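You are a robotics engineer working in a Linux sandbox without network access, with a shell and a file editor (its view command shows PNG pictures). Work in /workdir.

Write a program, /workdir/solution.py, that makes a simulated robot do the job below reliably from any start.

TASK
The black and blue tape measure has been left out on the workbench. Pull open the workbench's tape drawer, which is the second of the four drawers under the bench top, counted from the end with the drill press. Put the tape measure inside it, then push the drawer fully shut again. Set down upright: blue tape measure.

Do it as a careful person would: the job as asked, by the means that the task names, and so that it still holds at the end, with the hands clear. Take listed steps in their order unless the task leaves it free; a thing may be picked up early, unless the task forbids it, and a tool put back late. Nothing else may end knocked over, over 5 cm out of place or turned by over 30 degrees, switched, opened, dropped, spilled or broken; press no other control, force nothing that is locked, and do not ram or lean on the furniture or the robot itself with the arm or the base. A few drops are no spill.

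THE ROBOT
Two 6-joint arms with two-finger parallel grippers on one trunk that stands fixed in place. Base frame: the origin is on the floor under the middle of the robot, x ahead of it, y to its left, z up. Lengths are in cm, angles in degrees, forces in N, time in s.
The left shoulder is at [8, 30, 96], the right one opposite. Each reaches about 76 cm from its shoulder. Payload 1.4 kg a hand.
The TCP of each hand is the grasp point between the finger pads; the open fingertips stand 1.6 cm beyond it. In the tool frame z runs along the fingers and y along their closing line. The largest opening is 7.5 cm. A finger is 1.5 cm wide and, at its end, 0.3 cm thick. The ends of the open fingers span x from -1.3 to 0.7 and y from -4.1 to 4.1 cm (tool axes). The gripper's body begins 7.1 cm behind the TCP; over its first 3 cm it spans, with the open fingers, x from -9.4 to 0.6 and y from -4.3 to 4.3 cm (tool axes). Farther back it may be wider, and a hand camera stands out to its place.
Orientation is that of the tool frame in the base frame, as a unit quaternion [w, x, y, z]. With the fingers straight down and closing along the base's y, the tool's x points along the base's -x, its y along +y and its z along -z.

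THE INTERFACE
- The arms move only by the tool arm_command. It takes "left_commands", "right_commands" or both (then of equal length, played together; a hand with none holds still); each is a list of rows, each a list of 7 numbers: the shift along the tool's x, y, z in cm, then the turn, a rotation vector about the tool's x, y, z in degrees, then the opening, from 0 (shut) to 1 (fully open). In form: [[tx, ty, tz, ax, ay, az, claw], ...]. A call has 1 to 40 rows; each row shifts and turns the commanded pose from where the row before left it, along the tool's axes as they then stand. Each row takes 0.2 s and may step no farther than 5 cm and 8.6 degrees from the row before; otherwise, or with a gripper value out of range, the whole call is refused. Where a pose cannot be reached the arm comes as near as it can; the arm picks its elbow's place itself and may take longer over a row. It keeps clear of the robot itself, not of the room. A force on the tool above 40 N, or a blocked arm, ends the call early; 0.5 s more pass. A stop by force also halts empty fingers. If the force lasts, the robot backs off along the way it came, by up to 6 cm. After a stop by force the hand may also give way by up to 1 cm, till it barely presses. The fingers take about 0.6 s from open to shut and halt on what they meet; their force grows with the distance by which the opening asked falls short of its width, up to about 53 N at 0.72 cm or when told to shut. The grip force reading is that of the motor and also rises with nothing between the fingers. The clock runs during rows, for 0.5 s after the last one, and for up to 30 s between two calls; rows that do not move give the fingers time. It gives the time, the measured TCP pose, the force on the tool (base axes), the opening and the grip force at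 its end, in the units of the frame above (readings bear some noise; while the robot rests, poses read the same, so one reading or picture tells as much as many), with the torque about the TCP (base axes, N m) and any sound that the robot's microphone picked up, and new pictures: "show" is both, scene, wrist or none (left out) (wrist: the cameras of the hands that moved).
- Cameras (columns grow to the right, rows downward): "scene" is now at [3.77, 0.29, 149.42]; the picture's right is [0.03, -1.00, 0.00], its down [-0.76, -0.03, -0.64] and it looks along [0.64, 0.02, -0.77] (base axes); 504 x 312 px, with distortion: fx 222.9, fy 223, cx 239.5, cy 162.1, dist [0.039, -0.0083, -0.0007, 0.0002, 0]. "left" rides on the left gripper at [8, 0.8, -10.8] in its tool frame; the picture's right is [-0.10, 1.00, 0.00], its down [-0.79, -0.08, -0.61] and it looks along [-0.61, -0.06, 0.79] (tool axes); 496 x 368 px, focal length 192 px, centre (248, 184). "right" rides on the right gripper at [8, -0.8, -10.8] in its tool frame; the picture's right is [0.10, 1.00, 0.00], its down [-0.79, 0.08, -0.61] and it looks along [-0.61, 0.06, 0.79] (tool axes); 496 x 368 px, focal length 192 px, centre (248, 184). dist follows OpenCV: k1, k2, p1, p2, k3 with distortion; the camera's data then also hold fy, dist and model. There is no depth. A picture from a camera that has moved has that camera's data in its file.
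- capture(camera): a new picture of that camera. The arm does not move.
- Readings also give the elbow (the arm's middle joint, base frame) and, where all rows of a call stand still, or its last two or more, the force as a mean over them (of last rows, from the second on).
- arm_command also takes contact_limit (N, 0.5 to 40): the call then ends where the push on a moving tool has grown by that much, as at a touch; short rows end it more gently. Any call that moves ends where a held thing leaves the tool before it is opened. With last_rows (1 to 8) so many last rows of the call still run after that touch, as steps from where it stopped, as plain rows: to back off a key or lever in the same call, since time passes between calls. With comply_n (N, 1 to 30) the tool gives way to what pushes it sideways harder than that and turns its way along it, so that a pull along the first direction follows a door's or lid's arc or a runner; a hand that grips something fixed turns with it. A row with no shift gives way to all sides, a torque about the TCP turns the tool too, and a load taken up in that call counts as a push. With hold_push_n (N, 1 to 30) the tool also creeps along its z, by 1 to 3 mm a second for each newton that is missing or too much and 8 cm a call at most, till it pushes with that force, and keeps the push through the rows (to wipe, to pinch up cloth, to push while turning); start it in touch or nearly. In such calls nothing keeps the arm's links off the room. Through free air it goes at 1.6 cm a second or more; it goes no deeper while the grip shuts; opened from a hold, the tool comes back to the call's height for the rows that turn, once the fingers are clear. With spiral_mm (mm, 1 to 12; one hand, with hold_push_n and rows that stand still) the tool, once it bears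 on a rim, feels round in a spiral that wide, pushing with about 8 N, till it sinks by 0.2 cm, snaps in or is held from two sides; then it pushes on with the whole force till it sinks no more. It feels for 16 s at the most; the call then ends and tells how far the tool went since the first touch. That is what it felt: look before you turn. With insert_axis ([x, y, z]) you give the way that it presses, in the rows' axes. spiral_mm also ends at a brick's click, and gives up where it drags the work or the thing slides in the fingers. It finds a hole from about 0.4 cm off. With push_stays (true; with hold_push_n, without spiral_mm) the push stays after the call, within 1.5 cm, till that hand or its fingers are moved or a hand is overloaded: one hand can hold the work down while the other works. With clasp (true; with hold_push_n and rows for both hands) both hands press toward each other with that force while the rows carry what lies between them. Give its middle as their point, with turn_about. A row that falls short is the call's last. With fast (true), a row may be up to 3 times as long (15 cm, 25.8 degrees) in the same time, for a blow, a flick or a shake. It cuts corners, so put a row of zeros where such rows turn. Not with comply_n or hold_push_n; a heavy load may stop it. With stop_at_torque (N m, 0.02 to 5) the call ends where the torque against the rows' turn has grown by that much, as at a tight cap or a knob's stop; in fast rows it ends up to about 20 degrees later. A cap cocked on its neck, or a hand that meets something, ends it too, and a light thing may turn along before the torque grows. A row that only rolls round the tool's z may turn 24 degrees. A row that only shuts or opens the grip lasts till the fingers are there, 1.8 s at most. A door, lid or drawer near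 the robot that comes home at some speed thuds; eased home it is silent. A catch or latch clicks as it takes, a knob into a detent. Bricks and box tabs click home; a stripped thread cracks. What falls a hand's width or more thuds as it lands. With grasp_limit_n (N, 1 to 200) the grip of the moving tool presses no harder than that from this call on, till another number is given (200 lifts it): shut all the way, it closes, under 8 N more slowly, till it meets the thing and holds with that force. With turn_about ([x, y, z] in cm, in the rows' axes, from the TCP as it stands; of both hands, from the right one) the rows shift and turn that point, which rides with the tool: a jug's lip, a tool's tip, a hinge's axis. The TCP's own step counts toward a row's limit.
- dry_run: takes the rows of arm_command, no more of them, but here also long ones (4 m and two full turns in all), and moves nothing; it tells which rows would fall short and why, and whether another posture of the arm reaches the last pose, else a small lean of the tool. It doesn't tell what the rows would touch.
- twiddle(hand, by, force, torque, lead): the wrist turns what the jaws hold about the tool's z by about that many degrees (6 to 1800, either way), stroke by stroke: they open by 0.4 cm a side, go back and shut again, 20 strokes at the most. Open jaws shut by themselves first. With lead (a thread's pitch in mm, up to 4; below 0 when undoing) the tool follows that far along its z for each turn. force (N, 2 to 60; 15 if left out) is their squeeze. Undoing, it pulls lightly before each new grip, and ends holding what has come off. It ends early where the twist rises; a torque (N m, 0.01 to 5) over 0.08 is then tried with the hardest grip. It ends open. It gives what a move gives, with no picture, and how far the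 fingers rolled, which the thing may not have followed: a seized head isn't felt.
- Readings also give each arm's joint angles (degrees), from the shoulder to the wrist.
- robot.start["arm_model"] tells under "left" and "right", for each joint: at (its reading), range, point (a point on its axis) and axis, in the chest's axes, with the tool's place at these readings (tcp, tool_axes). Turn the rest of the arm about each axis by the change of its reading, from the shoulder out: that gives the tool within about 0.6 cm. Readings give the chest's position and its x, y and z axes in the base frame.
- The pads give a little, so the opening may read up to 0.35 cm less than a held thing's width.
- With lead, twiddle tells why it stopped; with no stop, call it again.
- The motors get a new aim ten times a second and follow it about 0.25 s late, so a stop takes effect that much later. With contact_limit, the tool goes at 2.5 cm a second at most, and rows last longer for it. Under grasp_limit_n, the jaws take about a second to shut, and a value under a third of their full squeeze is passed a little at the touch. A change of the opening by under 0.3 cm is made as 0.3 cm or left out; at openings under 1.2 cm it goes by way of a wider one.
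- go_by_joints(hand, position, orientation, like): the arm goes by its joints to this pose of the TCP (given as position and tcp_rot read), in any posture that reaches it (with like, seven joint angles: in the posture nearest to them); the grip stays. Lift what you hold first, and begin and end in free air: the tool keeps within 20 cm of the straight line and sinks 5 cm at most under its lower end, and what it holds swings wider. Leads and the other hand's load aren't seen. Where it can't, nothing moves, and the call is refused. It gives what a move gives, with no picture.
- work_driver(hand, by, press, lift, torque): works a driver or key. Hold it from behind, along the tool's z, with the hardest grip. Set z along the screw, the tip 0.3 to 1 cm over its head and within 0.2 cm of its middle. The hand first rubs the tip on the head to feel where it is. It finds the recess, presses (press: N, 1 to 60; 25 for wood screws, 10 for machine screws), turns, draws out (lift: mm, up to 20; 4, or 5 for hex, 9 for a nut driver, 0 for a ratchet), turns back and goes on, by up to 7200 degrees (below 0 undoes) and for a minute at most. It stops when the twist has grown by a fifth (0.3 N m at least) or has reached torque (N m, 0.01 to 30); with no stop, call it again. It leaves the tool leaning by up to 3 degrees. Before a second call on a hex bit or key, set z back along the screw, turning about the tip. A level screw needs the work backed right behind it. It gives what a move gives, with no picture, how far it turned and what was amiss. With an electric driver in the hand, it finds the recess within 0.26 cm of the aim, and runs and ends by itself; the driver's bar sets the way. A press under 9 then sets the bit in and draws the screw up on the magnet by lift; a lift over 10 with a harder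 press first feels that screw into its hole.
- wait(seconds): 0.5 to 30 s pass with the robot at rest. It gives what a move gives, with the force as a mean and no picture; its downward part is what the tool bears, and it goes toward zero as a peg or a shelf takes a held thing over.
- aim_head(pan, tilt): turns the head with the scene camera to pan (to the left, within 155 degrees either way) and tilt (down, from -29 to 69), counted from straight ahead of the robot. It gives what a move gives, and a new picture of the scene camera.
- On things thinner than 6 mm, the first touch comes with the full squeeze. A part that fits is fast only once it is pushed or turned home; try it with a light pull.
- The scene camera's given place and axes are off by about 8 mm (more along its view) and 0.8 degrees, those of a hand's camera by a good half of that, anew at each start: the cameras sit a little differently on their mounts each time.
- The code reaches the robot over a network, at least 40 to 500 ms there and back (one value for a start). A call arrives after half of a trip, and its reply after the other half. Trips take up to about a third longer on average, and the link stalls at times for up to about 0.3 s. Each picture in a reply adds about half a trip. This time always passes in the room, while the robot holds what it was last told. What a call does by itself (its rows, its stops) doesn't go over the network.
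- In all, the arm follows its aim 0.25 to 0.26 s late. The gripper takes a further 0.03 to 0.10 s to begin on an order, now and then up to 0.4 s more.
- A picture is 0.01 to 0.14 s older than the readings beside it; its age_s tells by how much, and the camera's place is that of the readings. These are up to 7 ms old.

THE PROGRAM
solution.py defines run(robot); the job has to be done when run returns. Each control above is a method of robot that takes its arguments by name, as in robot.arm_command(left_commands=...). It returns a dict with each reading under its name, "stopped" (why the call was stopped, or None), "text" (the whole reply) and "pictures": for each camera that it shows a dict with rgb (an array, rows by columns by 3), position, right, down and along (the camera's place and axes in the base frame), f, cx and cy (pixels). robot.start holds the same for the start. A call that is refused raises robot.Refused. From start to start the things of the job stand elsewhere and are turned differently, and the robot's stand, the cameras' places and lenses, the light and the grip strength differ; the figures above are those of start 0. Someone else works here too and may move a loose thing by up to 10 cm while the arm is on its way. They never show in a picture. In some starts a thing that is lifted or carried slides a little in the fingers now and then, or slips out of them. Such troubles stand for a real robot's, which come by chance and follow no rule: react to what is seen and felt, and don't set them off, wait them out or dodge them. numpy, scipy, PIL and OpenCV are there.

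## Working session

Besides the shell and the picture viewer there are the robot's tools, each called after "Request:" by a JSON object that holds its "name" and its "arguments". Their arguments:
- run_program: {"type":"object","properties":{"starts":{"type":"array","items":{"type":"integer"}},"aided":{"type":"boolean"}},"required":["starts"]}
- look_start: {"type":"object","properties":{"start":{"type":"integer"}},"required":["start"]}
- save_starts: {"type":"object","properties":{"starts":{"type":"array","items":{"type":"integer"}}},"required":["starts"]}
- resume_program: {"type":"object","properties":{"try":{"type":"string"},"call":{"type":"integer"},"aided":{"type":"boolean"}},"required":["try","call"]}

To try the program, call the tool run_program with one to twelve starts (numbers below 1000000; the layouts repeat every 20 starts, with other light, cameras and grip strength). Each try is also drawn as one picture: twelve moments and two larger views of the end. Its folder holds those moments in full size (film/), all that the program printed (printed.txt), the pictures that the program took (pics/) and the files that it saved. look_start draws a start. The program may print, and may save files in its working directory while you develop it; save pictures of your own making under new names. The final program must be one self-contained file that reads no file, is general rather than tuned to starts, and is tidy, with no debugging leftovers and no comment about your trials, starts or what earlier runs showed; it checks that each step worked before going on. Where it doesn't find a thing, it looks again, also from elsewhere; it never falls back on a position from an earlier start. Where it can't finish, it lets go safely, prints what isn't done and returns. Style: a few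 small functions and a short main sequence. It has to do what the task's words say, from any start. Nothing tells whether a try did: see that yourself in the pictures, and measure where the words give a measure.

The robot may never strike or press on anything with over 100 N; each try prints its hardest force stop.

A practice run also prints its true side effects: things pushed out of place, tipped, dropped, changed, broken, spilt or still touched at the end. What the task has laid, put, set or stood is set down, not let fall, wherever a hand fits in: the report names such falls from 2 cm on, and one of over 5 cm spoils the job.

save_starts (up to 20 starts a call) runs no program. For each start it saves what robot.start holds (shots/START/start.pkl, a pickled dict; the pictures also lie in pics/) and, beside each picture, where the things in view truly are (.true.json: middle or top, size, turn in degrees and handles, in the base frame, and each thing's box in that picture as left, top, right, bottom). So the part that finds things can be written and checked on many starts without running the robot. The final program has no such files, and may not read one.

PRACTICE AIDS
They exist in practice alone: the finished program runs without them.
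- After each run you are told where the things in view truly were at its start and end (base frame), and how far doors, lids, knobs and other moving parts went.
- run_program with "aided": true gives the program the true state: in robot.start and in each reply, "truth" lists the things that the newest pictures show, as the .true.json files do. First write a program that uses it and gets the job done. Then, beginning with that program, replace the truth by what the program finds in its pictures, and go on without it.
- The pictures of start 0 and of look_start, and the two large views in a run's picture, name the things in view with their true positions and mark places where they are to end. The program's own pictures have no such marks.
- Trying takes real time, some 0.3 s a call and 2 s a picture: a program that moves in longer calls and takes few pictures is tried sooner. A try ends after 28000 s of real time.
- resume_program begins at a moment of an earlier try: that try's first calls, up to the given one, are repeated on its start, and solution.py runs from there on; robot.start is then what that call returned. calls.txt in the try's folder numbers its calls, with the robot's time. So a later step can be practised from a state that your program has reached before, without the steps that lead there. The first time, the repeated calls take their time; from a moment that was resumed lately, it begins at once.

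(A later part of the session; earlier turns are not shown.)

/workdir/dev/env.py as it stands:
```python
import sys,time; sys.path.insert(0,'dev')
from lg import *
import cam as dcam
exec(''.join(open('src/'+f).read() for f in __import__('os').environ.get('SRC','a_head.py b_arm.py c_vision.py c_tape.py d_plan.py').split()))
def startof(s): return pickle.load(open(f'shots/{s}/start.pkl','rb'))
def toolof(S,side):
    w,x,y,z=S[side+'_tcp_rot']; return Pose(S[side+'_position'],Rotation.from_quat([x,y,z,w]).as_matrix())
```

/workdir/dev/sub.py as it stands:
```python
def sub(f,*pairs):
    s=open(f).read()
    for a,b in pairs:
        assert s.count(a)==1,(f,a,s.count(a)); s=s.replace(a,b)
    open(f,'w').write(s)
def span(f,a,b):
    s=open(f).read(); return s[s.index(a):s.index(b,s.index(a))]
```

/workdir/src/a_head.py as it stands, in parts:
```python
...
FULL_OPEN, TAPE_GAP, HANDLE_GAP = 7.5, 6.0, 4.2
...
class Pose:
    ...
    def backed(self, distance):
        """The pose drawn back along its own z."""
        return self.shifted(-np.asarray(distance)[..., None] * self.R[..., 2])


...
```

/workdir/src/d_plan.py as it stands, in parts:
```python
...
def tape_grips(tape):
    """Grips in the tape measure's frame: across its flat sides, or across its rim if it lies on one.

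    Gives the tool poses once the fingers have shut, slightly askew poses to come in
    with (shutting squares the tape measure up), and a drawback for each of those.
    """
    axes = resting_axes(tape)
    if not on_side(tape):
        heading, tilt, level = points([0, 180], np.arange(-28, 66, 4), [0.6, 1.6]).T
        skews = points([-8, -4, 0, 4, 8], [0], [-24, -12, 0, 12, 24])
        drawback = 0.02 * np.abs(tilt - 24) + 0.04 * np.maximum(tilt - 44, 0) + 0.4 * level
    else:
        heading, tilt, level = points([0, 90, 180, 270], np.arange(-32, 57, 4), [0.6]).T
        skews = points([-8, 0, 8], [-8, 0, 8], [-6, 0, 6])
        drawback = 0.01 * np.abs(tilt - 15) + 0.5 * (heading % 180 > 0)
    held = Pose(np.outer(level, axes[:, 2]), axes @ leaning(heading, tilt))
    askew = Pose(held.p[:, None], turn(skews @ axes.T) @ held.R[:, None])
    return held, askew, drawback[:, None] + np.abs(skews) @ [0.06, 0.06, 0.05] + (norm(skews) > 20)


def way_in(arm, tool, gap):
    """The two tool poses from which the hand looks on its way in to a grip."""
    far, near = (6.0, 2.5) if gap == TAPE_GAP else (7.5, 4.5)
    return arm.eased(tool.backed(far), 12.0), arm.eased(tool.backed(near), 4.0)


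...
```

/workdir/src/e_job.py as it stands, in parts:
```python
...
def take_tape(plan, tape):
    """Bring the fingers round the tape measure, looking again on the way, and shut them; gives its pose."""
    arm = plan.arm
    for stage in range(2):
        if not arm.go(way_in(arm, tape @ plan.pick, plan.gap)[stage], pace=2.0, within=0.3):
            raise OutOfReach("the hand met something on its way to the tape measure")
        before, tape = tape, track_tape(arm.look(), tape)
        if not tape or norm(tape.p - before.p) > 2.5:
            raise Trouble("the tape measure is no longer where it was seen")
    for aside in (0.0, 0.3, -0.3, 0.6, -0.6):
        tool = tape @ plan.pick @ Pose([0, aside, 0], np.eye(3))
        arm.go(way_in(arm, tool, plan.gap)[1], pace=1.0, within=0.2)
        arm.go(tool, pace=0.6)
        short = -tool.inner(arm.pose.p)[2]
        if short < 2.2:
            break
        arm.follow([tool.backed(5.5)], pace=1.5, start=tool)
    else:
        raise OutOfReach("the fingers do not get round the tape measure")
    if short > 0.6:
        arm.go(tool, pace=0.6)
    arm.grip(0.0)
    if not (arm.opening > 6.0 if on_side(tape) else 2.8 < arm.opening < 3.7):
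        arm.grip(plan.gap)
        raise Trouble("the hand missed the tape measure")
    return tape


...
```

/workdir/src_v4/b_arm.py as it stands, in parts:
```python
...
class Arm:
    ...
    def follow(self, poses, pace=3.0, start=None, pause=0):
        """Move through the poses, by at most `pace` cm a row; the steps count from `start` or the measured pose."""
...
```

```bash
cd /workdir && cat src/c_vision.py src/c_tape.py
```

```text
# ---------------------------------------------------------------- pictures

class Camera:
    """A picture, its colour tones and the place it was taken from."""

    def __init__(self, picture, gains=1.0):
        axes = np.transpose([picture["right"], picture["down"], picture["along"]])
        self.pose = Pose(picture["position"], Rotation.from_matrix(axes).as_matrix())
        self.focal = np.array([picture["f"], picture.get("fy", picture["f"])])
        self.centre = np.array([picture["cx"], picture["cy"]]) - 0.5
        self.dist = np.array(picture.get("dist", np.zeros(5)), float)
        red, green, blue = np.moveaxis(blurred(np.float32(picture["rgb"] * np.float32(gains)), 0.7), -1, 0)
        self.light, self.red, self.green = (red + green + blue) / 3, red - blue, green - (red + blue) / 2
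        self.warmth = self.red / (red + blue + 12)
        self.free = np.ones_like(red)       # 0 where the hand hides the room

    def project(self, points):
        x, y, z = np.moveaxis(self.pose.inner(points), -1, 0)
        x, y = np.array([x, y]) / np.maximum(z, 0.01)
        if self.dist.any():
            k1, k2, p1, p2, k3 = self.dist
            r = np.minimum(x * x + y * y, 3.0)
            gain = 1 + r * (k1 + r * (k2 + r * k3)) + 2 * (p1 * y + p2 * x)
            x, y = x * gain + p2 * r, y * gain + p1 * r
        return np.clip(np.stack([x, y], axis=-1) * self.focal + self.centre, -999, 2999).astype(np.float32)

    def sample(self, image, points):
        """Values of an image where the points show in it; 0 beyond its border."""
        pixels = self.project(points)
        values = cv2.remap(image, pixels.reshape(-1, pixels.shape[-2], 2), None, cv2.INTER_LINEAR)
        return values.reshape(pixels.shape[:-1] + image.shape[2:])

    def hide(self, outline, margin):
        corners = [outline.round().astype(np.int32)]
        cv2.fillPoly(self.free, corners, 0)
        cv2.polylines(self.free, corners, True, 0, 2 * margin + 1)


def blurred(image, sigma):
    return cv2.GaussianBlur(image, (0, 0), sigma)


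def white_balance(picture):
    """Gains for red, green and blue that give the wood in this picture its usual tone."""
    rgb = np.reshape(picture["rgb"], (-1, 3)) + 6.0
    wood = rgb[rgb[:, 0] > 1.8 * rgb[:, 2]]
    return WOOD / np.median(wood / wood.mean(axis=1, keepdims=True), axis=0) if len(wood) > 0.1 * len(rgb) else 1.0


def climb(score, start, spread, rounds=20):
    """The highest score near the start and its parameters, by a narrowing random search."""
    random = np.random.default_rng(0)
    mean, shape = np.array(start, float), np.diag(np.square(spread))
    for _ in range(rounds):
        trials = random.multivariate_normal(mean, shape, 64)
        steps = trials[np.argsort(-score(trials))[:10]] - mean
        mean, shape = mean + steps.mean(axis=0), (shape + steps.T @ steps / len(steps)) / 2
    return score(mean[None])[0], mean


def refine(score, pose, spread, rounds=20, doubt=np.inf):
    """Climb by shifting a pose and turning it about the base's axes; `doubt` holds it back."""
    def moved(by):
        return Pose(pose.p + by[..., :3], turn(by[..., 3:]) @ pose.R)

    value, best = climb(lambda by: score(moved(by)) - np.sum((by / doubt) ** 2, axis=-1), np.zeros(6), spread, rounds)
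    return value, moved(best)


def finger_outline(gap):
    """The outline of fingers and gripper as the hand's camera sees it, in the tool frame."""
    finger = FINGER + [0, gap / 2, 0]
    return np.vstack([finger, [[0, 7, -12], [0, -7, -12]], finger[::-1] * [1, -1, 1]])


def mount_error(views):
    """How far the hand's camera sits from its given place, judged by the open fingers' edges.

    The views are cameras placed in the tool frame.
    """
    corners = FINGER + [0, FULL_OPEN / 2, 0]
    edges = np.vstack([np.linspace(corners[i], corners[i + 1], 9) for i in (1, 1, 3, 4)])
    outward = np.repeat([[0, -1.0, 0], [0, 1.0, 0]], 18, axis=0)
    edges, outward = np.vstack([edges, edges * [1, -1, 1]]), np.vstack([outward, -outward])
    tones = [view.warmth + 0.12 * np.log(view.light + 7) for view in views]

    def contrast(errors):
        seen = edges - errors[:, None]
        return np.mean([np.tanh((view.sample(tone, seen + by * outward) - view.sample(tone, seen - by * outward)) / 0.2)
                        for view, tone in zip(views, tones) for by in (0.1, 0.25)], axis=(0, 2))

    errors = points(*[np.linspace(-1.5, 1.5, 11)] * 3)
    value, error = climb(contrast, errors[np.argmax(contrast(errors))], [0.2] * 3)
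    return error if value > 0.25 else np.zeros(3)


# ---------------------------------------------------------------- finding the drawer

def front_seen(camera, benches, u):
    """For bench poses and places u along them: how much an orange top shows over dull fronts."""
    orange = (1 + np.tanh((camera.warmth - 0.36) / 0.05)) / 2
    dull = (1 - orange) * (1 + np.tanh((camera.warmth - 0.15) / 0.03)) / 2 * (camera.light < 140)
    rows = (orange, EDGE_D + 6, TOP_Z), (orange, EDGE_D, TOP_Z - 1), (dull, FRONT_D, 81), (dull, FRONT_D, 77)
    return np.prod([camera.sample(image, benches.outer(points(u, [d], [z]))) for image, d, z in rows], axis=0)


def drawers_seen(camera, benches):
    """For bench poses: how well the seams, labels, handles and the top's edge show in place."""
    shade = np.log(camera.light + 5)
    dark = np.clip(blurred(shade, 2.5) - shade, -0.2, 0.2) / 0.2
    grey = np.clip(blurred(camera.warmth, 3) - camera.warmth, -0.08, 0.08) / 0.08
    across = np.add.outer(DRAWERS_U[:3], np.linspace(-3.5, 3.5, 8)).ravel()
    along = np.linspace(-60, 60, 41)
    marks = ((dark, 1.5, points(DRAWERS_U[:3] - PITCH / 2, [FRONT_D], np.linspace(75, 84, 7))),
             (grey, 1.0, points(across, [FRONT_D], [LABEL_Z])),
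             (grey, 1.0, points(across, [0], [HANDLE_Z])),
             (grey, 0.5, points(along, [EDGE_D], [TOP_UNDER_Z - 1.5])),
             (grey, -0.5, points(along, [EDGE_D], [TOP_UNDER_Z + 1.5])))
    return sum(weight * camera.sample(image, benches.outer(where)).mean(axis=-1) for image, weight, where in marks)


def drill_press_seen(camera, benches):
    """For bench poses: how much of the drill press's blue foot shows at their first end."""
    foot = points(np.linspace(54, 70, 5), np.linspace(26, 34, 3), [TOP_Z + 2])
    return camera.sample(np.float32(camera.warmth < 0), benches.outer(foot)).mean(axis=-1)


def bench_guesses(cameras):
    """Poses of the bench in these pictures, likeliest first; they differ by whole drawers."""
    def placed(heading, u, d):
        axes = yawed(heading - 90.0)
        return Pose(np.asarray(u)[..., None] * axes[..., 0] + np.asarray(d)[..., None] * axes[..., 1], axes)

    heading, d = points(np.arange(-90, 91, 2), np.arange(25, 85, 1.5)).T
    lines = placed(heading, 0, d)
    length = np.max([front_seen(camera, lines, np.arange(-120, 121, 4)) for camera in cameras], axis=0).sum(axis=-1)
    if length.max() < 12:
        return []
    best = np.argmax(length)
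    near = placed(*(points(np.arange(-3, 3.1, 0.75), np.arange(0, PITCH, 0.7), np.arange(-3, 3.1, 0.6))
                    + [heading[best], -PITCH / 2, d[best]]).T)
    bench = near[np.argmax(sum(drawers_seen(camera, near) for camera in cameras))]
    benches = bench.shifted(np.outer(PITCH * np.arange(-2, 3), bench.R[:, 0]))
    fronts = np.max([front_seen(camera, benches, np.arange(-118, 76, 2)) for camera in cameras], axis=0)
    press = np.max([drill_press_seen(camera, benches) for camera in cameras], axis=0)
    return [benches[i] for i in np.argsort(-fronts.mean(axis=-1) - 0.3 * press)]


def label_pattern():
    """The tape drawer's label, white letters on black on the wood, and its points on the front."""
    scale = 100
    picture = np.full((320, 1000), 0.35, np.float32)

    def pixels(line):
        return np.int32(np.round(np.array(line) * [scale, -scale] + [500, 160]))

    cv2.rectangle(picture, *map(tuple, pixels([-LABEL_HALF, LABEL_HALF]).tolist()), 0.0, -1)
    letters = np.zeros_like(picture)
    cv2.polylines(letters, [pixels(stroke) for stroke in LABEL_STROKES], False, 1.0, 27)
    picture = cv2.resize(blurred(picture + letters * (np.abs(np.arange(320) - 160) < 68)[:, None], 5), (100, 32),
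                         interpolation=cv2.INTER_AREA)
    z, u = np.moveaxis(grid((15.5 - np.arange(32)) / 10, (np.arange(100) - 49.5) / 10), -1, 0)
    return picture, np.stack([u, 0 * u, z], axis=-1)


def find_handle(camera, room):
    """The middle of the tape drawer's handle, from the label above it; None if that does not show."""
    pattern, plate = label_pattern()
    label = room.bench @ Pose([0, FRONT_D - room.pulled, LABEL_Z], np.eye(3))
    shade = np.sqrt(camera.light)

    def likeness(labels):
        where = labels.outer(plate.reshape(-1, 3))
        weight, seen = camera.sample(camera.free, where), camera.sample(shade, where)
        total = weight.sum(axis=-1, keepdims=True) + 1
        a, b = (x - np.sum(weight * x, axis=-1, keepdims=True) / total for x in (seen, pattern.ravel()))
        match = dot(weight * a, b) / np.sqrt(dot(weight * a, a) * dot(weight * b, b) + 1)
        return match * np.minimum(weight.mean(axis=-1) / 0.7, 1)

    field = label.outer(np.roll(grid(np.arange(9, -9, -0.1), np.arange(-12, 12, 0.1), [0])[:, :, 0], -1, axis=-1))
    starts = []
    for depth in np.arange(-4, 4.1, 1.0):
        moved = field + depth * label.R[:, 1]
        match = cv2.matchTemplate(camera.sample(shade, moved), pattern[5:-5, 16:-16], cv2.TM_CCOEFF_NORMED)
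        row, column = np.unravel_index(np.argmax(match), match.shape)
        starts.append(moved[row + 11, column + 34])
    starts = Pose(starts, label.R)
    value, label = refine(likeness, starts[np.argmax(likeness(starts))], [0.4] * 3 + [2.0] * 3, 26, [np.inf] * 3 + [40] * 3)
    return label.outer([0, -FRONT_D, HANDLE_Z - LABEL_Z]) if value > LABEL_OK else None

# ---------------------------------------------------------------- finding the tape measure

def tape_parts():
    """The tape measure's convex parts: corners, the plane each stands out of, and (solid, blue, mottled) shares."""
    def arc(radius, first, last, count):
        return radius * yawed(np.linspace(first, last, count))[:, :2, 0] + TAPE_AXLE

    def prism(outline, *sides):
        return np.array([(x, y, z) for x, z in outline for y in sides])

    case = np.vstack([arc(3.32, 0, 180, 13), [(-3.6, -2.75), (-3.0, -3.35), (3.2, -3.35), (3.2, -2.0)]])
    disc, button = arc(2.62, 0, 340, 18), np.vstack([arc(3.32, 39, 69, 2), arc(3.62, 43, 65, 2)])
    label, clip = (points([-x, x], [-z, z]) + TAPE_AXLE for x, z in ((1.9, 1.15), (0.9, 2.5)))
    return [(prism(case, -1.35, 1.35), (0, 0, 0), 0.0, (1, 0, 0)),
            (prism(disc, -1.35, -1.62), (0, -1, 0), 1.35, (1, 1, 0)),
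            (prism(disc, 1.35, 1.62), (0, 1, 0), 1.35, (1, 1, 0)),
            (prism(button, -0.65, 0.65), (0.59, 0, 0.81), 2.7, (1, 1, 0)),
            (prism(label, -1.62), (0, -1, 0), 1.62, (0, 0, 1)),
            (prism(clip, 1.62, 1.75), (0, 1, 0), 1.62, (0, 0, 1))]


def tape_colours(camera):
    """Per pixel, from -1 to 1: whether it is black or blue rather than wood, and whether it is blue."""
    light = camera.light
    blue = np.tanh((9 - 0.17 * light - camera.red) / (3 + 0.05 * light))
    solid = np.min([np.tanh((20 + 0.4 * light - camera.red) / (6 + 0.1 * light)),
                    np.tanh((8 + 0.1 * light - camera.green) / 4),
                    np.maximum(np.tanh((135 - light) / 25), blue)], axis=0)
    return np.stack([solid, np.minimum(blue, solid)], axis=-1) * camera.free[..., None]


class TapeView:
    """The part of a picture round a place, for comparing drawings of the tape measure with it."""

    def __init__(self, camera, place, width=16.0, pixels=128):
        self.camera, self.parts, self.size, self.area = camera, tape_parts(), (pixels, pixels), (pixels / width) ** 2
        self.zoom = pixels / width * max(camera.pose.inner(place)[2], 5.0) / camera.focal[0]
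        self.corner = camera.project(place) - pixels / 2 / self.zoom
        warp = np.column_stack([np.eye(2), -self.corner]) * self.zoom
        self.colours = cv2.warpAffine(tape_colours(camera), warp, self.size)
        solid, blue = np.moveaxis(self.colours, -1, 0)
        self.weights = np.stack([solid, 0.8 * blue, 0.3 * solid + 0.7 * (solid != 0)], axis=-1)

    def drawings(self, tapes):
        outlines = [np.int32((self.camera.project(tapes.outer(part[0])) - self.corner) * self.zoom * 16)
                    for part in self.parts]
        for i, eye in enumerate((tapes.inverse() @ self.camera.pose).p):
            drawing = np.zeros_like(self.weights)
            depth = [k if eye @ normal > offset else -k for k, (_, normal, offset, _) in enumerate(self.parts)]
            for k in np.argsort(depth):
                cv2.fillConvexPoly(drawing, cv2.convexHull(outlines[k][i]), self.parts[k][3], cv2.LINE_4, 4)
            yield drawing

    def match(self, tapes):
        return np.array([np.vdot(drawing, self.weights) for drawing in self.drawings(tapes)]) / self.area / 30

    def evidence(self, tape):
        """How clearly the drawing's area shows solid, its blue parts blue and its surroundings wooden."""
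        body, blue, _ = np.moveaxis(next(self.drawings(tape[None])), -1, 0)
        filled = np.float32(blurred(body, 2.0) > 0.1)
        ring = np.float32(blurred(filled, 4.0) > 0.05) - filled
        solid, colour = np.moveaxis(self.colours, -1, 0)
        return sum(np.vdot(mask, image) / (np.vdot(mask, image != 0) + self.area)
                   for mask, image in ((body, solid), (blue, colour / 2), (ring, -solid)))


def tape_blobs(camera, room):
    """Places on the bench top and in the open drawer that show a black and blue blob, with their ground."""
    colours, blobs = tape_colours(camera), []
    for ground, u, d in ((TOP_Z, (-48, 41), (EDGE_D - 1, 36)),
                         (FLOOR_Z, (-INNER_HALF, INNER_HALF), (INNER_D - room.pulled, INNER_D + 3))):
        places = room.bench.outer(grid(np.arange(u[0] - 8, u[1] + 8, 0.5), np.arange(d[0] - 8, d[1] + 8, 0.5), [ground + 2.5]))
        solid, blue = np.moveaxis(camera.sample(colours + 1, places[:, :, 0]) / 2, -1, 0)
        tint = np.clip(blurred(blue, 4.0) / 0.2, 0.3, 1)
        blob = (blurred(solid, 4.0) - blurred(solid, 10.0)) * tint
        peaks = (blob == cv2.dilate(blob, np.ones((15, 15))))[16:-16, 16:-16] & (blob[16:-16, 16:-16] > 0.05)
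        blobs += [(blob[i, j], places[i, j, 0], ground) for i, j in np.argwhere(peaks) + 16]
    return [blob[1:] for blob in sorted(blobs, key=lambda blob: -blob[0])[:3]]


def fit_tape(camera, place, ground, axes, near):
    """The evidence for a tape measure resting about there with some of these axes, and its pose.

    A `near` camera tells its distance too.
    """
    view = TapeView(camera, place, 20.0, 104)
    ray = (place - camera.pose.p) / min((place - camera.pose.p)[2], -1.0)
    poses = Pose(place + np.outer(ground + height(axes) - place[2], ray), axes)
    moves = np.vstack([points([-1, 0, 1], [-1, 0, 1], [0]), np.outer([-1.5, 1.5] * near, ray)])

    def score(tapes):
        return view.match(tapes) - ((tapes.p[:, 2] - height(tapes.R) - ground) / 15) ** 2

    for reach, share in ((1.8, 1.0), (1.0, 0.5), (0.6, 0.5), (0.3, 0.5)):
        tried = poses[:, None].shifted(reach * moves)
        values = np.array([score(tried[i]) for i in range(len(tried.p))])
        keep = np.argsort(-values.max(axis=1))[:int(len(values) * share)]
        poses = tried[keep, values.argmax(axis=1)[keep]]
    spread = [0.4, 0.4, 0.6 * near, 2.5 * near, 2.5 * near, 7]
    fits = [refine(score, poses[i], spread, 12, [np.inf] * 3 + [45, 45, np.inf]) for i in range(5)]
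    tape = max(fits, key=lambda fit: fit[0] + 0.06 * upright(fit[1]))[1]
    return view.evidence(tape), tape


def find_tape(camera, room, near=False):
    """The tape measure's pose on the bench top or in the open drawer, or None."""
    fits = [fit_tape(camera, *blob, all_round(TAPE_RESTS[:3]), near) for blob in tape_blobs(camera, room)]
    evidence, tape = max(fits, key=lambda fit: fit[0], default=(0, None))
    return tape if evidence > TAPE_OK else None


def track_tape(camera, tape):
    """The tape measure's pose refined in a close picture, or None if it is no longer there."""
    view = TapeView(camera, tape.p)
    tape = refine(view.match, tape, [0.6] * 3 + [2, 2, 4], 18, [12] * 3 + [35, 35, 60])[1]
    return tape if view.evidence(tape) > TAPE_OK else None


def loose_things(camera, room, tape):
    """Footprints and tops of all else on the bench top and in the drawer that is not their wood."""
    camera.hide(cv2.convexHull(camera.project(tape.outer(tape_parts()[0][0]))), 3)
    tones = np.stack([camera.green / np.maximum(camera.red, 5), -0.4 * camera.warmth], axis=-1)
    things = []
    for ground, u, d in ((TOP_Z, (-45, 48), (EDGE_D + 2, 37)),
                         (FLOOR_Z, (-INNER_HALF, INNER_HALF), (INNER_D - room.pulled, INNER_D))):
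        places = grid(np.arange(*u, 0.6), np.arange(*d, 0.6), [ground + 0.6, ground + 1.6])
        seen = camera.sample(tones, room.bench.outer(places))
        odd = (seen - np.percentile(seen, 40, axis=0)).max(axis=-1) > 0.042      # each plank has its own colour
        odd &= camera.sample(camera.free, room.bench.outer(places)) > 0.5
        covered = cv2.morphologyEx(np.uint8(odd.all(axis=-1)), cv2.MORPH_OPEN, np.ones((3, 3))) > 0
        things.append((cKDTree(places[covered][:, 0, :2]), ground + LOOSE_HEIGHT))
    return things
```

```bash
cd /workdir && cat build.sh; cat dev/t36.py; echo ------; cat dev/t43.py; echo -----; cat dev/t44.py; echo ----; cat dev/trace.py; echo; ls runs | tail -20
```

```text
cd /workdir; cat src/a_head.py src/b_arm.py src/c_vision.py src/c_tape.py src/d_plan.py src/e_job.py "$@" > solution.py; python -c "import ast;ast.parse(open('solution.py').read())"; wc -l solution.py
exec(open('dev/base.py').read())
for n,s,L in old():
    arms,room,T=setup(s,L); h=plan_handle(arms,Room(room.bench)); dl=room.pulled-min(h.pull,PULL); room.pulled-=dl; room.loose=[room.loose[0],(cKDTree(room.loose[1][0].data+[0,dl]),room.loose[1][1])]
    try:
        p=plan_move(arms,room,T); m='%s st %.1f/%.1f'%(tell(room,p),p.arm.solve(T@p.pick)[1],p.arm.solve(p.way)[1].min())
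    except Trouble as e: m='FAIL'
    print(s,h.arm.side[0],'t%.0f pull %.0f st %.1f'%(np.degrees(np.arccos(-h.hold.R[2,2])),h.pull,h.arm.solve(h.hold)[1]),m)
------
exec(open('dev/base.py').read())
from multiprocessing import Pool
A={s:L for n,s,L in old()}
def one(s):
    rng=np.random.default_rng(s); arms,room,T0=setup(s,A[s]); res=[]
    h=plan_handle(arms,Room(room.bench)); dl=room.pulled-min(h.pull,PULL); room.pulled-=dl; room.loose=[room.loose[0],(cKDTree(room.loose[1][0].data+[0,dl]),room.loose[1][1])]
    for k in range(12):
        r2=np.random.default_rng(100*s+k)
        for _ in range(50):
            u,d=r2.uniform(5,17),r2.uniform(-13,4)
            if min(t.query([u,d])[0] for t,_ in room.loose)>3.8: break
        top=k>=9
        if top: d=r2.uniform(7,14)
        T=room.bench@Pose([u,d,(TOP_Z if top else FLOOR_Z)+1.6],yawed(r2.uniform(0,360))@turn([r2.choice([-90,90]),0,0])); w=''
        for a in arms: a.reserve=.8
        for it in range(7):
            try:
                plan=plan_move(arms,room,T); T=plan.way[-1]@plan.grip.inverse(); w+='u' if upright(T) else 'l'
                if upright(T) and T.p[2]<85: w+='+'; break
            except OutOfReach:
                p=ground_of(T)==FLOOR_Z and plan_drag(arms,room,T)
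                if p: T=Pose(T.p+p[2],yawed(r2.uniform(-20,20))@T.R); w+='d'
                elif arms[0].reserve:
                    w+='r'
                    for a in arms: a.reserve=0
                else: break
        res.append(w+('' if w.endswith('+') else '-(%.0f,%.0f)'%(u,d)))
    return s,*res
for r in Pool(2).map(one,[s for s in map(int,sys.argv[1:]) if s in A]): print(*r)
-----
import pickle,numpy as np,glob,sys
for f in sorted(sum([glob.glob(p+'/log.pkl') for p in sys.argv[1:]],[])):
    C=pickle.load(open(f,'rb')).get('calls',[]); out=[]
    for i,c in enumerate(C):
        s=c['side']
        if 'take_tape' in c['by'] and 'grip' in c['by'] and c['rows'][0][6]==0:
            z0=c[s+'_position'][2]; j=i+1
            while j<len(C) and C[j]['rows'][0][6]==0 and C[j]['side']==s and not 'left the' in (C[j]['stopped'] or ''): j+=1
            if j>=len(C) or j==i+1: continue
            if 'left the' in (C[j]['stopped'] or ''): out.append('%.1f:LOST'%c[s+'_opening']); continue
            z1=min(k[s+'_position'][2] for k in C[j-3:j]); g=lambda z:90 if z>88 else 75.4
            out.append('%.1f:%+.1f'%(c[s+'_opening'],z1-g(z1)-z0+g(z0))+('(%.2f)'%(C[j-1][s+'_opening']-c[s+'_opening']) if abs(C[j-1][s+'_opening']-c[s+'_opening'])>.02 else ''))
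    print(f.split('/')[1].replace('start',''),*out,end=' | ')
----

# ---- development tracing
import pickle, time
LOG=[]; CALLS=[]; _T={}
def _v(x): return np.array2string(np.asarray(x),precision=1,suppress_small=True,separator=',').replace(' ','')
def _wrap(name,fmt):
    f=globals()[name]
    def g(*a,**k):
        r=f(*a,**k); m=fmt(r,*a,**k)
        if m: print(m)
        return r
    globals()[name]=g
def _d(T):
    if T is None: return 'None'
    k=np.argmax(np.abs(T.R[2])); return '%s %s%s y%.0f'%(_v(T.p),'+' if T.R[2,k]>0 else '-','xyz'[k],bearing(T.R[:,0 if k else 2]))
_look=Arm.look
class _Rb:
    def __init__(s,r): s.r=r
    def __getattr__(s,k): return getattr(s.r,k)
    def arm_command(s,**k):
        r=s.r.arm_command(**k); side='left' if 'left_commands' in k else 'right'
        CALLS.append(dict(side=side,rows=k[side+'_commands'],by=[f.name for f in __import__('traceback').extract_stack()[-6:-1]],**{n:v for n,v in r.items() if n not in('pictures',)})); return r
    def capture(s,**k): _T['cap']=s.r.capture(**k); return _T['cap']
def _l(self):
    c=_look(self); r=_T['cap']; LOG.append(dict(tag='hand',cam=self.side,pic=r['pictures'][self.side],truth=r.get('truth'),tool=(self.pose.p.copy(),self.pose.R.copy()),gap=self.opening,mount=self.mount)); return c
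Arm.look=_l
def head_view(robot,pan,tilt):
    r=robot.aim_head(pan=float(pan),tilt=float(tilt)); LOG.append(dict(tag='head',cam='scene',pic=r['pictures']['scene'],truth=r.get('truth'))); return Camera(r['pictures']['scene'],white_balance(robot.start['pictures']['scene']))
_ev=TapeView.evidence
def _e(self,t): _T['e']=_ev(self,t); return _T['e']
TapeView.evidence=_e
def _note(T): LOG[-1]['est']=None if T is None else (T.p.copy(),T.R.copy())
_wrap('find_handle',lambda r,c,room:'H None' if r is None else None)
_wrap('survey',lambda r,robot,arms,room:(_T.update(room=room),_note(r),LOG[-1].update(room=(room.bench.p,room.bench.R,room.pulled,room.head_error,[(t.data,z) for t,z in room.loose])),'S '+_d(r)+' b'+_v(room.bench.inner(r.p)))[-1])
_wrap('fit_tape',lambda r,c,place,ground,axes,near:(_note(r[1]),'F %.2f '%r[0]+_d(r[1]))[-1] if near else None)
_wrap('track_tape',lambda r,c,t:(_note(r),'T %.2f '%_T['e']+('None' if r is None else _v(r.p-t.p)))[-1])
_wrap('plan_move',lambda p,arms,room,t:'P %s %.1f tilt%.0f goal %s b%s'%(p.arm.side,p.score,np.degrees(np.arccos(-(t@p.pick).R[2,2])),_d(p.way[-1]@p.grip.inverse()),_v(room.bench.inner((p.way[-1]@p.grip.inverse()).p))))
_wrap('slide',lambda r,h,room,goal:None)
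_wrap('take_tape',lambda r,plan,t:'grip %.2f'%plan.arm.opening)
_wrap('set_down',lambda r,arm,gap:'down '+_v(arm.pose.p))
_run=run
def run(robot):
    try: _run(_Rb(robot))
    finally: pickle.dump(dict(log=LOG,calls=CALLS),open('log.pkl','wb'))

030_start10
030_start12
030_start15
030_start18
030_start3
031_start0
031_start10
031_start12
031_start6
031_start9
032_start11
032_start13
032_start14
032_start16
032_start17
032_start19
032_start2
032_start4
032_start5
032_start8
```

```bash
cd /workdir && cat dev/base.py && cp -r src src_v5 && sh build.sh && time python dev/t36.py
```

```text
exec(open('dev/env.py').read())
def truebench(L):
    for e in L:
        d=tr(e,'tape drawer')
        if d and 'handles' in d: h=np.array(d['handles'][0]); h[2]=0; return Pose(h,yawed(bearing(np.array(d['axis']))+90))
def desc(T):
    k=np.argmax(np.abs(T.R[2])); return '%s%s'%('+' if T.R[2,k]>0 else '-','xyz'[k])
class R0:
    def __init__(s,S): s.start=S
def setup(s,L):
    arms=[Arm(R0(startof(s)),k) for k in('left','right')]
    e=[e for e in L if e['tag']=='survey'][0]; B=truebench(L); c=Camera([e for e in L if e['tag']=='aim'][0]['pic'])
    Bs=refine(lambda B: drawers_seen(c,B), B, [1.2,1.2,0,0,0,1],16)[1]; room=Room(Bs,e['pulled']); c=Camera(e['pic'])
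    T=find_tape(c,room); room.loose=loose_things(c,room,T); room.bench=B
    return arms,room,B@Bs.inverse()@T
def tell(room,plan):
    G=plan.way[-1]@plan.grip.inverse(); 
    return '%s %.1f goal %s %s tilt %.0f'%(plan.arm.side[0],plan.score,room.bench.inner(G.p).round(),desc(G),np.degrees(np.arccos(-plan.way.R[-1,2,2])))
def show(c,rgb,T,n=128):
    V=TapeView(c,T.p,16,n); im=cv2.warpAffine(255*(rgb/255)**.7*(.6+.4*c.free[...,None]),np.column_stack([np.eye(2),-V.corner])*V.zoom,V.size)
    d=next(V.drawings(T[None])).sum(-1); im[(d!=np.roll(d,1,0))|(d!=np.roll(d,1,1))]=0,255,0; return im
def cam_of(e):
    c=Camera(e['pic'])
    if e['tag']=='hand': tool=Pose(*e['tool']); c.pose=c.pose.shifted(tool.R@e['mount']); c.hide(c.project(tool.outer(finger_outline(e['gap']))),2)
    return c
def old(): return list(logs('runs/009*'))+list(logs('runs/010*'))
1294 solution.py
0 l t55 pull 32 st 9.3 r 16.5 goal [ 12. -10.  79.] +z tilt 16 st 5.2/4.0
13 r t60 pull 32 st 7.0 l 8.5 goal [12. -8. 79.] +z tilt 60 st 2.6/2.8
2 l t60 pull 32 st 7.0 r 16.0 goal [14. -8. 79.] +z tilt 12 st 4.5/4.2
3 l t45 pull 27 st 7.8 r 15.9 goal [ 12. -10.  79.] +z tilt 16 st 4.1/2.9
4 l t35 pull 26 st 7.4 r 11.8 goal [10. -5. 79.] +z tilt 52 st 4.1/3.1
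5 l t60 pull 32 st 6.9 r 15.9 goal [ 12. -10.  79.] +z tilt 16 st 3.6/3.0
11 l t60 pull 32 st 8.7 r 15.2 goal [12. -6. 79.] +z tilt 28 st 3.4/3.8
12 l t60 pull 32 st 8.7 r 11.7 goal [ 12. -10.  79.] +z tilt 20 st 3.9/3.3
14 l t55 pull 32 st 9.3 r 15.1 goal [12. -6. 79.] +z tilt 28 st 3.1/3.0
15 l t60 pull 32 st 8.7 r 13.8 goal [10. -6. 79.] +z tilt 40 st 3.0/2.9
16 l t55 pull 32 st 9.2 r 14.1 goal [10. -6. 79.] +z tilt 40 st 3.3/3.2
17 l t45 pull 27 st 7.8 r 16.1 goal [12. -8. 79.] +z tilt 12 st 4.9/4.3
18 l t60 pull 32 st 7.1 r 15.6 goal [12. -8. 79.] +z tilt 24 st 5.8/4.6
19 l t60 pull 32 st 8.7 r 15.6 goal [12. -8. 79.] +z tilt 24 st 5.7/4.2
6 l t60 pull 32 st 8.7 r 15.5 goal [12. -8. 79.] +z tilt 24 st 4.3/4.3
7 l t55 pull 32 st 9.3 r 15.8 goal [12. -8. 79.] +z tilt 24 st 4.2/3.0
8 l t55 pull 32 st 9.3 r 15.8 goal [ 12. -10.  79.] +z tilt 16 st 5.2/4.5
9 l t55 pull 32 st 9.3 r 14.2 goal [12. -6. 79.] +z tilt 28 st 3.3/3.0
real	0m32.720s
user	0m58.153s
sys	0m0.515s
```

```bash
cd /workdir && cat > /tmp/e1.py <<'E'
exec(open('dev/sub.py').read())
sub('src/d_plan.py',("np.arange(-28, 66, 4), [0.6, 1.6]).T","np.arange(-28, 66, 4), [-0.4, 0.6, 1.6]).T"),
 ("0.04 * np.maximum(tilt - 44, 0) + 0.4 * level","0.04 * np.maximum(tilt - 44, 0) + 0.7 * level"),
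 ("(6.0, 2.5) if gap == TAPE_GAP","(6.8, 3.2) if gap == TAPE_GAP"))
sub('src/e_job.py',("arm.follow([tool.backed(5.5)], pace=1.5, start=tool)","arm.follow([tool.backed(6.5)], pace=1.5, start=tool)"))
E
python /tmp/e1.py && sed -i "s/m='%s st %.1f\/%.1f'%(tell(room,p),/m='%s lev %.1f st %.1f\/%.1f'%(tell(room,p),norm(p.grip.p)*np.sign(p.grip.p[2]),/" dev/t36.py && sh build.sh && time python dev/t36.py
```

```text
1294 solution.py
0 l t55 pull 32 st 9.3 r 16.1 goal [ 12. -10.  79.] +z tilt 16 lev 0.6 st 5.2/4.0
13 r t60 pull 32 st 7.0 l 7.8 goal [12. -8. 79.] +z tilt 56 lev 0.6 st 1.6/2.8
2 l t60 pull 32 st 7.0 r 15.4 goal [ 12. -10.  79.] +z tilt 16 lev 0.6 st 5.8/4.3
3 l t45 pull 27 st 7.8 r 15.5 goal [ 12. -10.  79.] +z tilt 16 lev 0.6 st 4.1/2.9
4 l t35 pull 26 st 7.4 r 12.2 goal [10. -5. 79.] +z tilt 48 lev -0.4 st 2.9/3.0
5 l t60 pull 32 st 6.9 r 15.5 goal [ 12. -10.  79.] +z tilt 16 lev 0.6 st 3.6/3.0
11 l t60 pull 32 st 8.7 r 14.9 goal [12. -6. 79.] +z tilt 28 lev 0.6 st 3.4/3.8
12 l t60 pull 32 st 8.7 r 10.4 goal [12. -8. 79.] +z tilt 16 lev -0.4 st 3.7/4.2
14 l t55 pull 32 st 9.3 r 14.7 goal [12. -6. 79.] +z tilt 28 lev 0.6 st 3.1/3.0
15 l t60 pull 32 st 8.7 r 13.8 goal [10. -6. 79.] +z tilt 44 lev -0.4 st 3.0/3.0
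16 l t55 pull 32 st 9.2 r 13.9 goal [10. -6. 79.] +z tilt 40 lev -0.4 st 3.7/3.2
17 l t45 pull 27 st 7.8 r 15.7 goal [ 12. -10.  79.] +z tilt 16 lev 0.6 st 4.9/4.3
18 l t60 pull 32 st 7.1 r 15.3 goal [12. -8. 79.] +z tilt 24 lev 0.6 st 5.8/4.6
19 l t60 pull 32 st 8.7 r 15.3 goal [12. -8. 79.] +z tilt 24 lev 0.6 st 5.7/4.2
6 l t60 pull 32 st 8.7 r 15.2 goal [12. -8. 79.] +z tilt 24 lev 0.6 st 4.3/4.3
7 l t55 pull 32 st 9.3 r 15.4 goal [12. -8. 79.] +z tilt 24 lev 0.6 st 4.2/3.0
8 l t55 pull 32 st 9.3 r 15.4 goal [ 12. -10.  79.] +z tilt 16 lev 0.6 st 5.2/4.5
9 l t55 pull 32 st 9.3 r 13.8 goal [10. -6. 79.] +z tilt 44 lev -0.4 st 3.5/3.0
real	0m31.361s
user	0m54.138s
sys	0m0.467s
```

```bash
cd /workdir && sed -i 's/0.04 \* np.maximum(tilt - 44, 0) + 0.7 \* level/0.04 * np.maximum(tilt - 44, 0) + 1.4 * level/' src/d_plan.py && sh build.sh && time python dev/t36.py && time python dev/t43.py 0 3 15 18 13 7 10 12
```

```text
1294 solution.py
0 l t55 pull 32 st 9.3 r 15.8 goal [ 12. -10.  79.] +z tilt 12 lev -0.4 st 4.1/3.6
13 r t60 pull 32 st 7.0 l 7.0 goal [12. -8. 79.] +z tilt 56 lev 0.6 st 1.6/2.8
2 l t60 pull 32 st 7.0 r 15.6 goal [12. -8. 79.] +z tilt 24 lev -0.4 st 9.2/7.7
3 l t45 pull 27 st 7.8 r 15.7 goal [12. -8. 79.] +z tilt 24 lev -0.4 st 7.8/6.5
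4 l t35 pull 26 st 7.4 r 12.7 goal [10. -5. 79.] +z tilt 48 lev -0.4 st 2.9/3.0
5 l t60 pull 32 st 6.9 r 15.6 goal [12. -8. 79.] +z tilt 24 lev -0.4 st 6.9/5.7
11 l t60 pull 32 st 8.7 r 15.2 goal [12. -8. 79.] +z tilt 24 lev -0.4 st 3.2/3.7
12 l t60 pull 32 st 8.7 r 11.0 goal [12. -8. 79.] +z tilt 16 lev -0.4 st 3.7/4.2
14 l t55 pull 32 st 9.3 r 14.8 goal [12. -6. 79.] +z tilt 28 lev -0.4 st 3.5/3.0
15 l t60 pull 32 st 8.7 r 14.4 goal [10. -6. 79.] +z tilt 44 lev -0.4 st 3.0/3.0
16 l t55 pull 32 st 9.2 r 14.5 goal [10. -6. 79.] +z tilt 40 lev -0.4 st 3.7/3.2
17 l t45 pull 27 st 7.8 r 15.4 goal [12. -8. 79.] +z tilt 24 lev -0.4 st 7.7/6.4
18 l t60 pull 32 st 7.1 r 15.7 goal [12. -8. 79.] +z tilt 16 lev -0.4 st 4.2/3.6
19 l t60 pull 32 st 8.7 r 15.6 goal [12. -8. 79.] +z tilt 24 lev -0.4 st 6.1/4.3
6 l t60 pull 32 st 8.7 r 15.6 goal [12. -8. 79.] +z tilt 24 lev -0.4 st 4.8/4.1
7 l t55 pull 32 st 9.3 r 15.8 goal [12. -8. 79.] +z tilt 24 lev -0.4 st 4.7/3.5
8 l t55 pull 32 st 9.3 r 15.7 goal [12. -8. 79.] +z tilt 16 lev -0.4 st 5.6/4.4
9 l t55 pull 32 st 9.3 r 14.4 goal [10. -6. 79.] +z tilt 44 lev -0.4 st 3.5/3.0
0 luu+ dluu+ uu+ luu+ luu+ dluu+ luu+ dluu+ dluu+ luu+ uu+ luu+
3 luu+ uu+ uu+ luu+ duu+ dluu+ duu+ duu+ luu+ uu+ uu+ uu+
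15 luu+ dluu+ luu+ dluu+ uu+ luu+ dluu+ luu+ uu+ r-(7,12) uu+ uu+
18 luu+ uu+ luu+ luu+ uu+ luu+ luu+ luu+ uu+ luu+ luu+ luu+
13 luu+ duu+ dr-(11,-1) luu+ duu+ duu+ dr-(12,-1) dluu+ uu+ luu+ uu+ r-(14,9)
7 uu+ dluu+ duu+ dluu+ luu+ luu+ luu+ uu+ dluu+ luu+ luu+ uu+
12 luu+ luu+ luu+ uu+ luu+ luu+ duu+ luu+ dluu+ uu+ luu+ luu+
real	0m34.041s
user	0m59.356s
sys	0m0.491s

real	1m16.832s
user	2m21.348s
sys	0m2.637s
```

```bash
cd /workdir && sh build.sh dev/trace.py
```

```text
1338 solution.py
```

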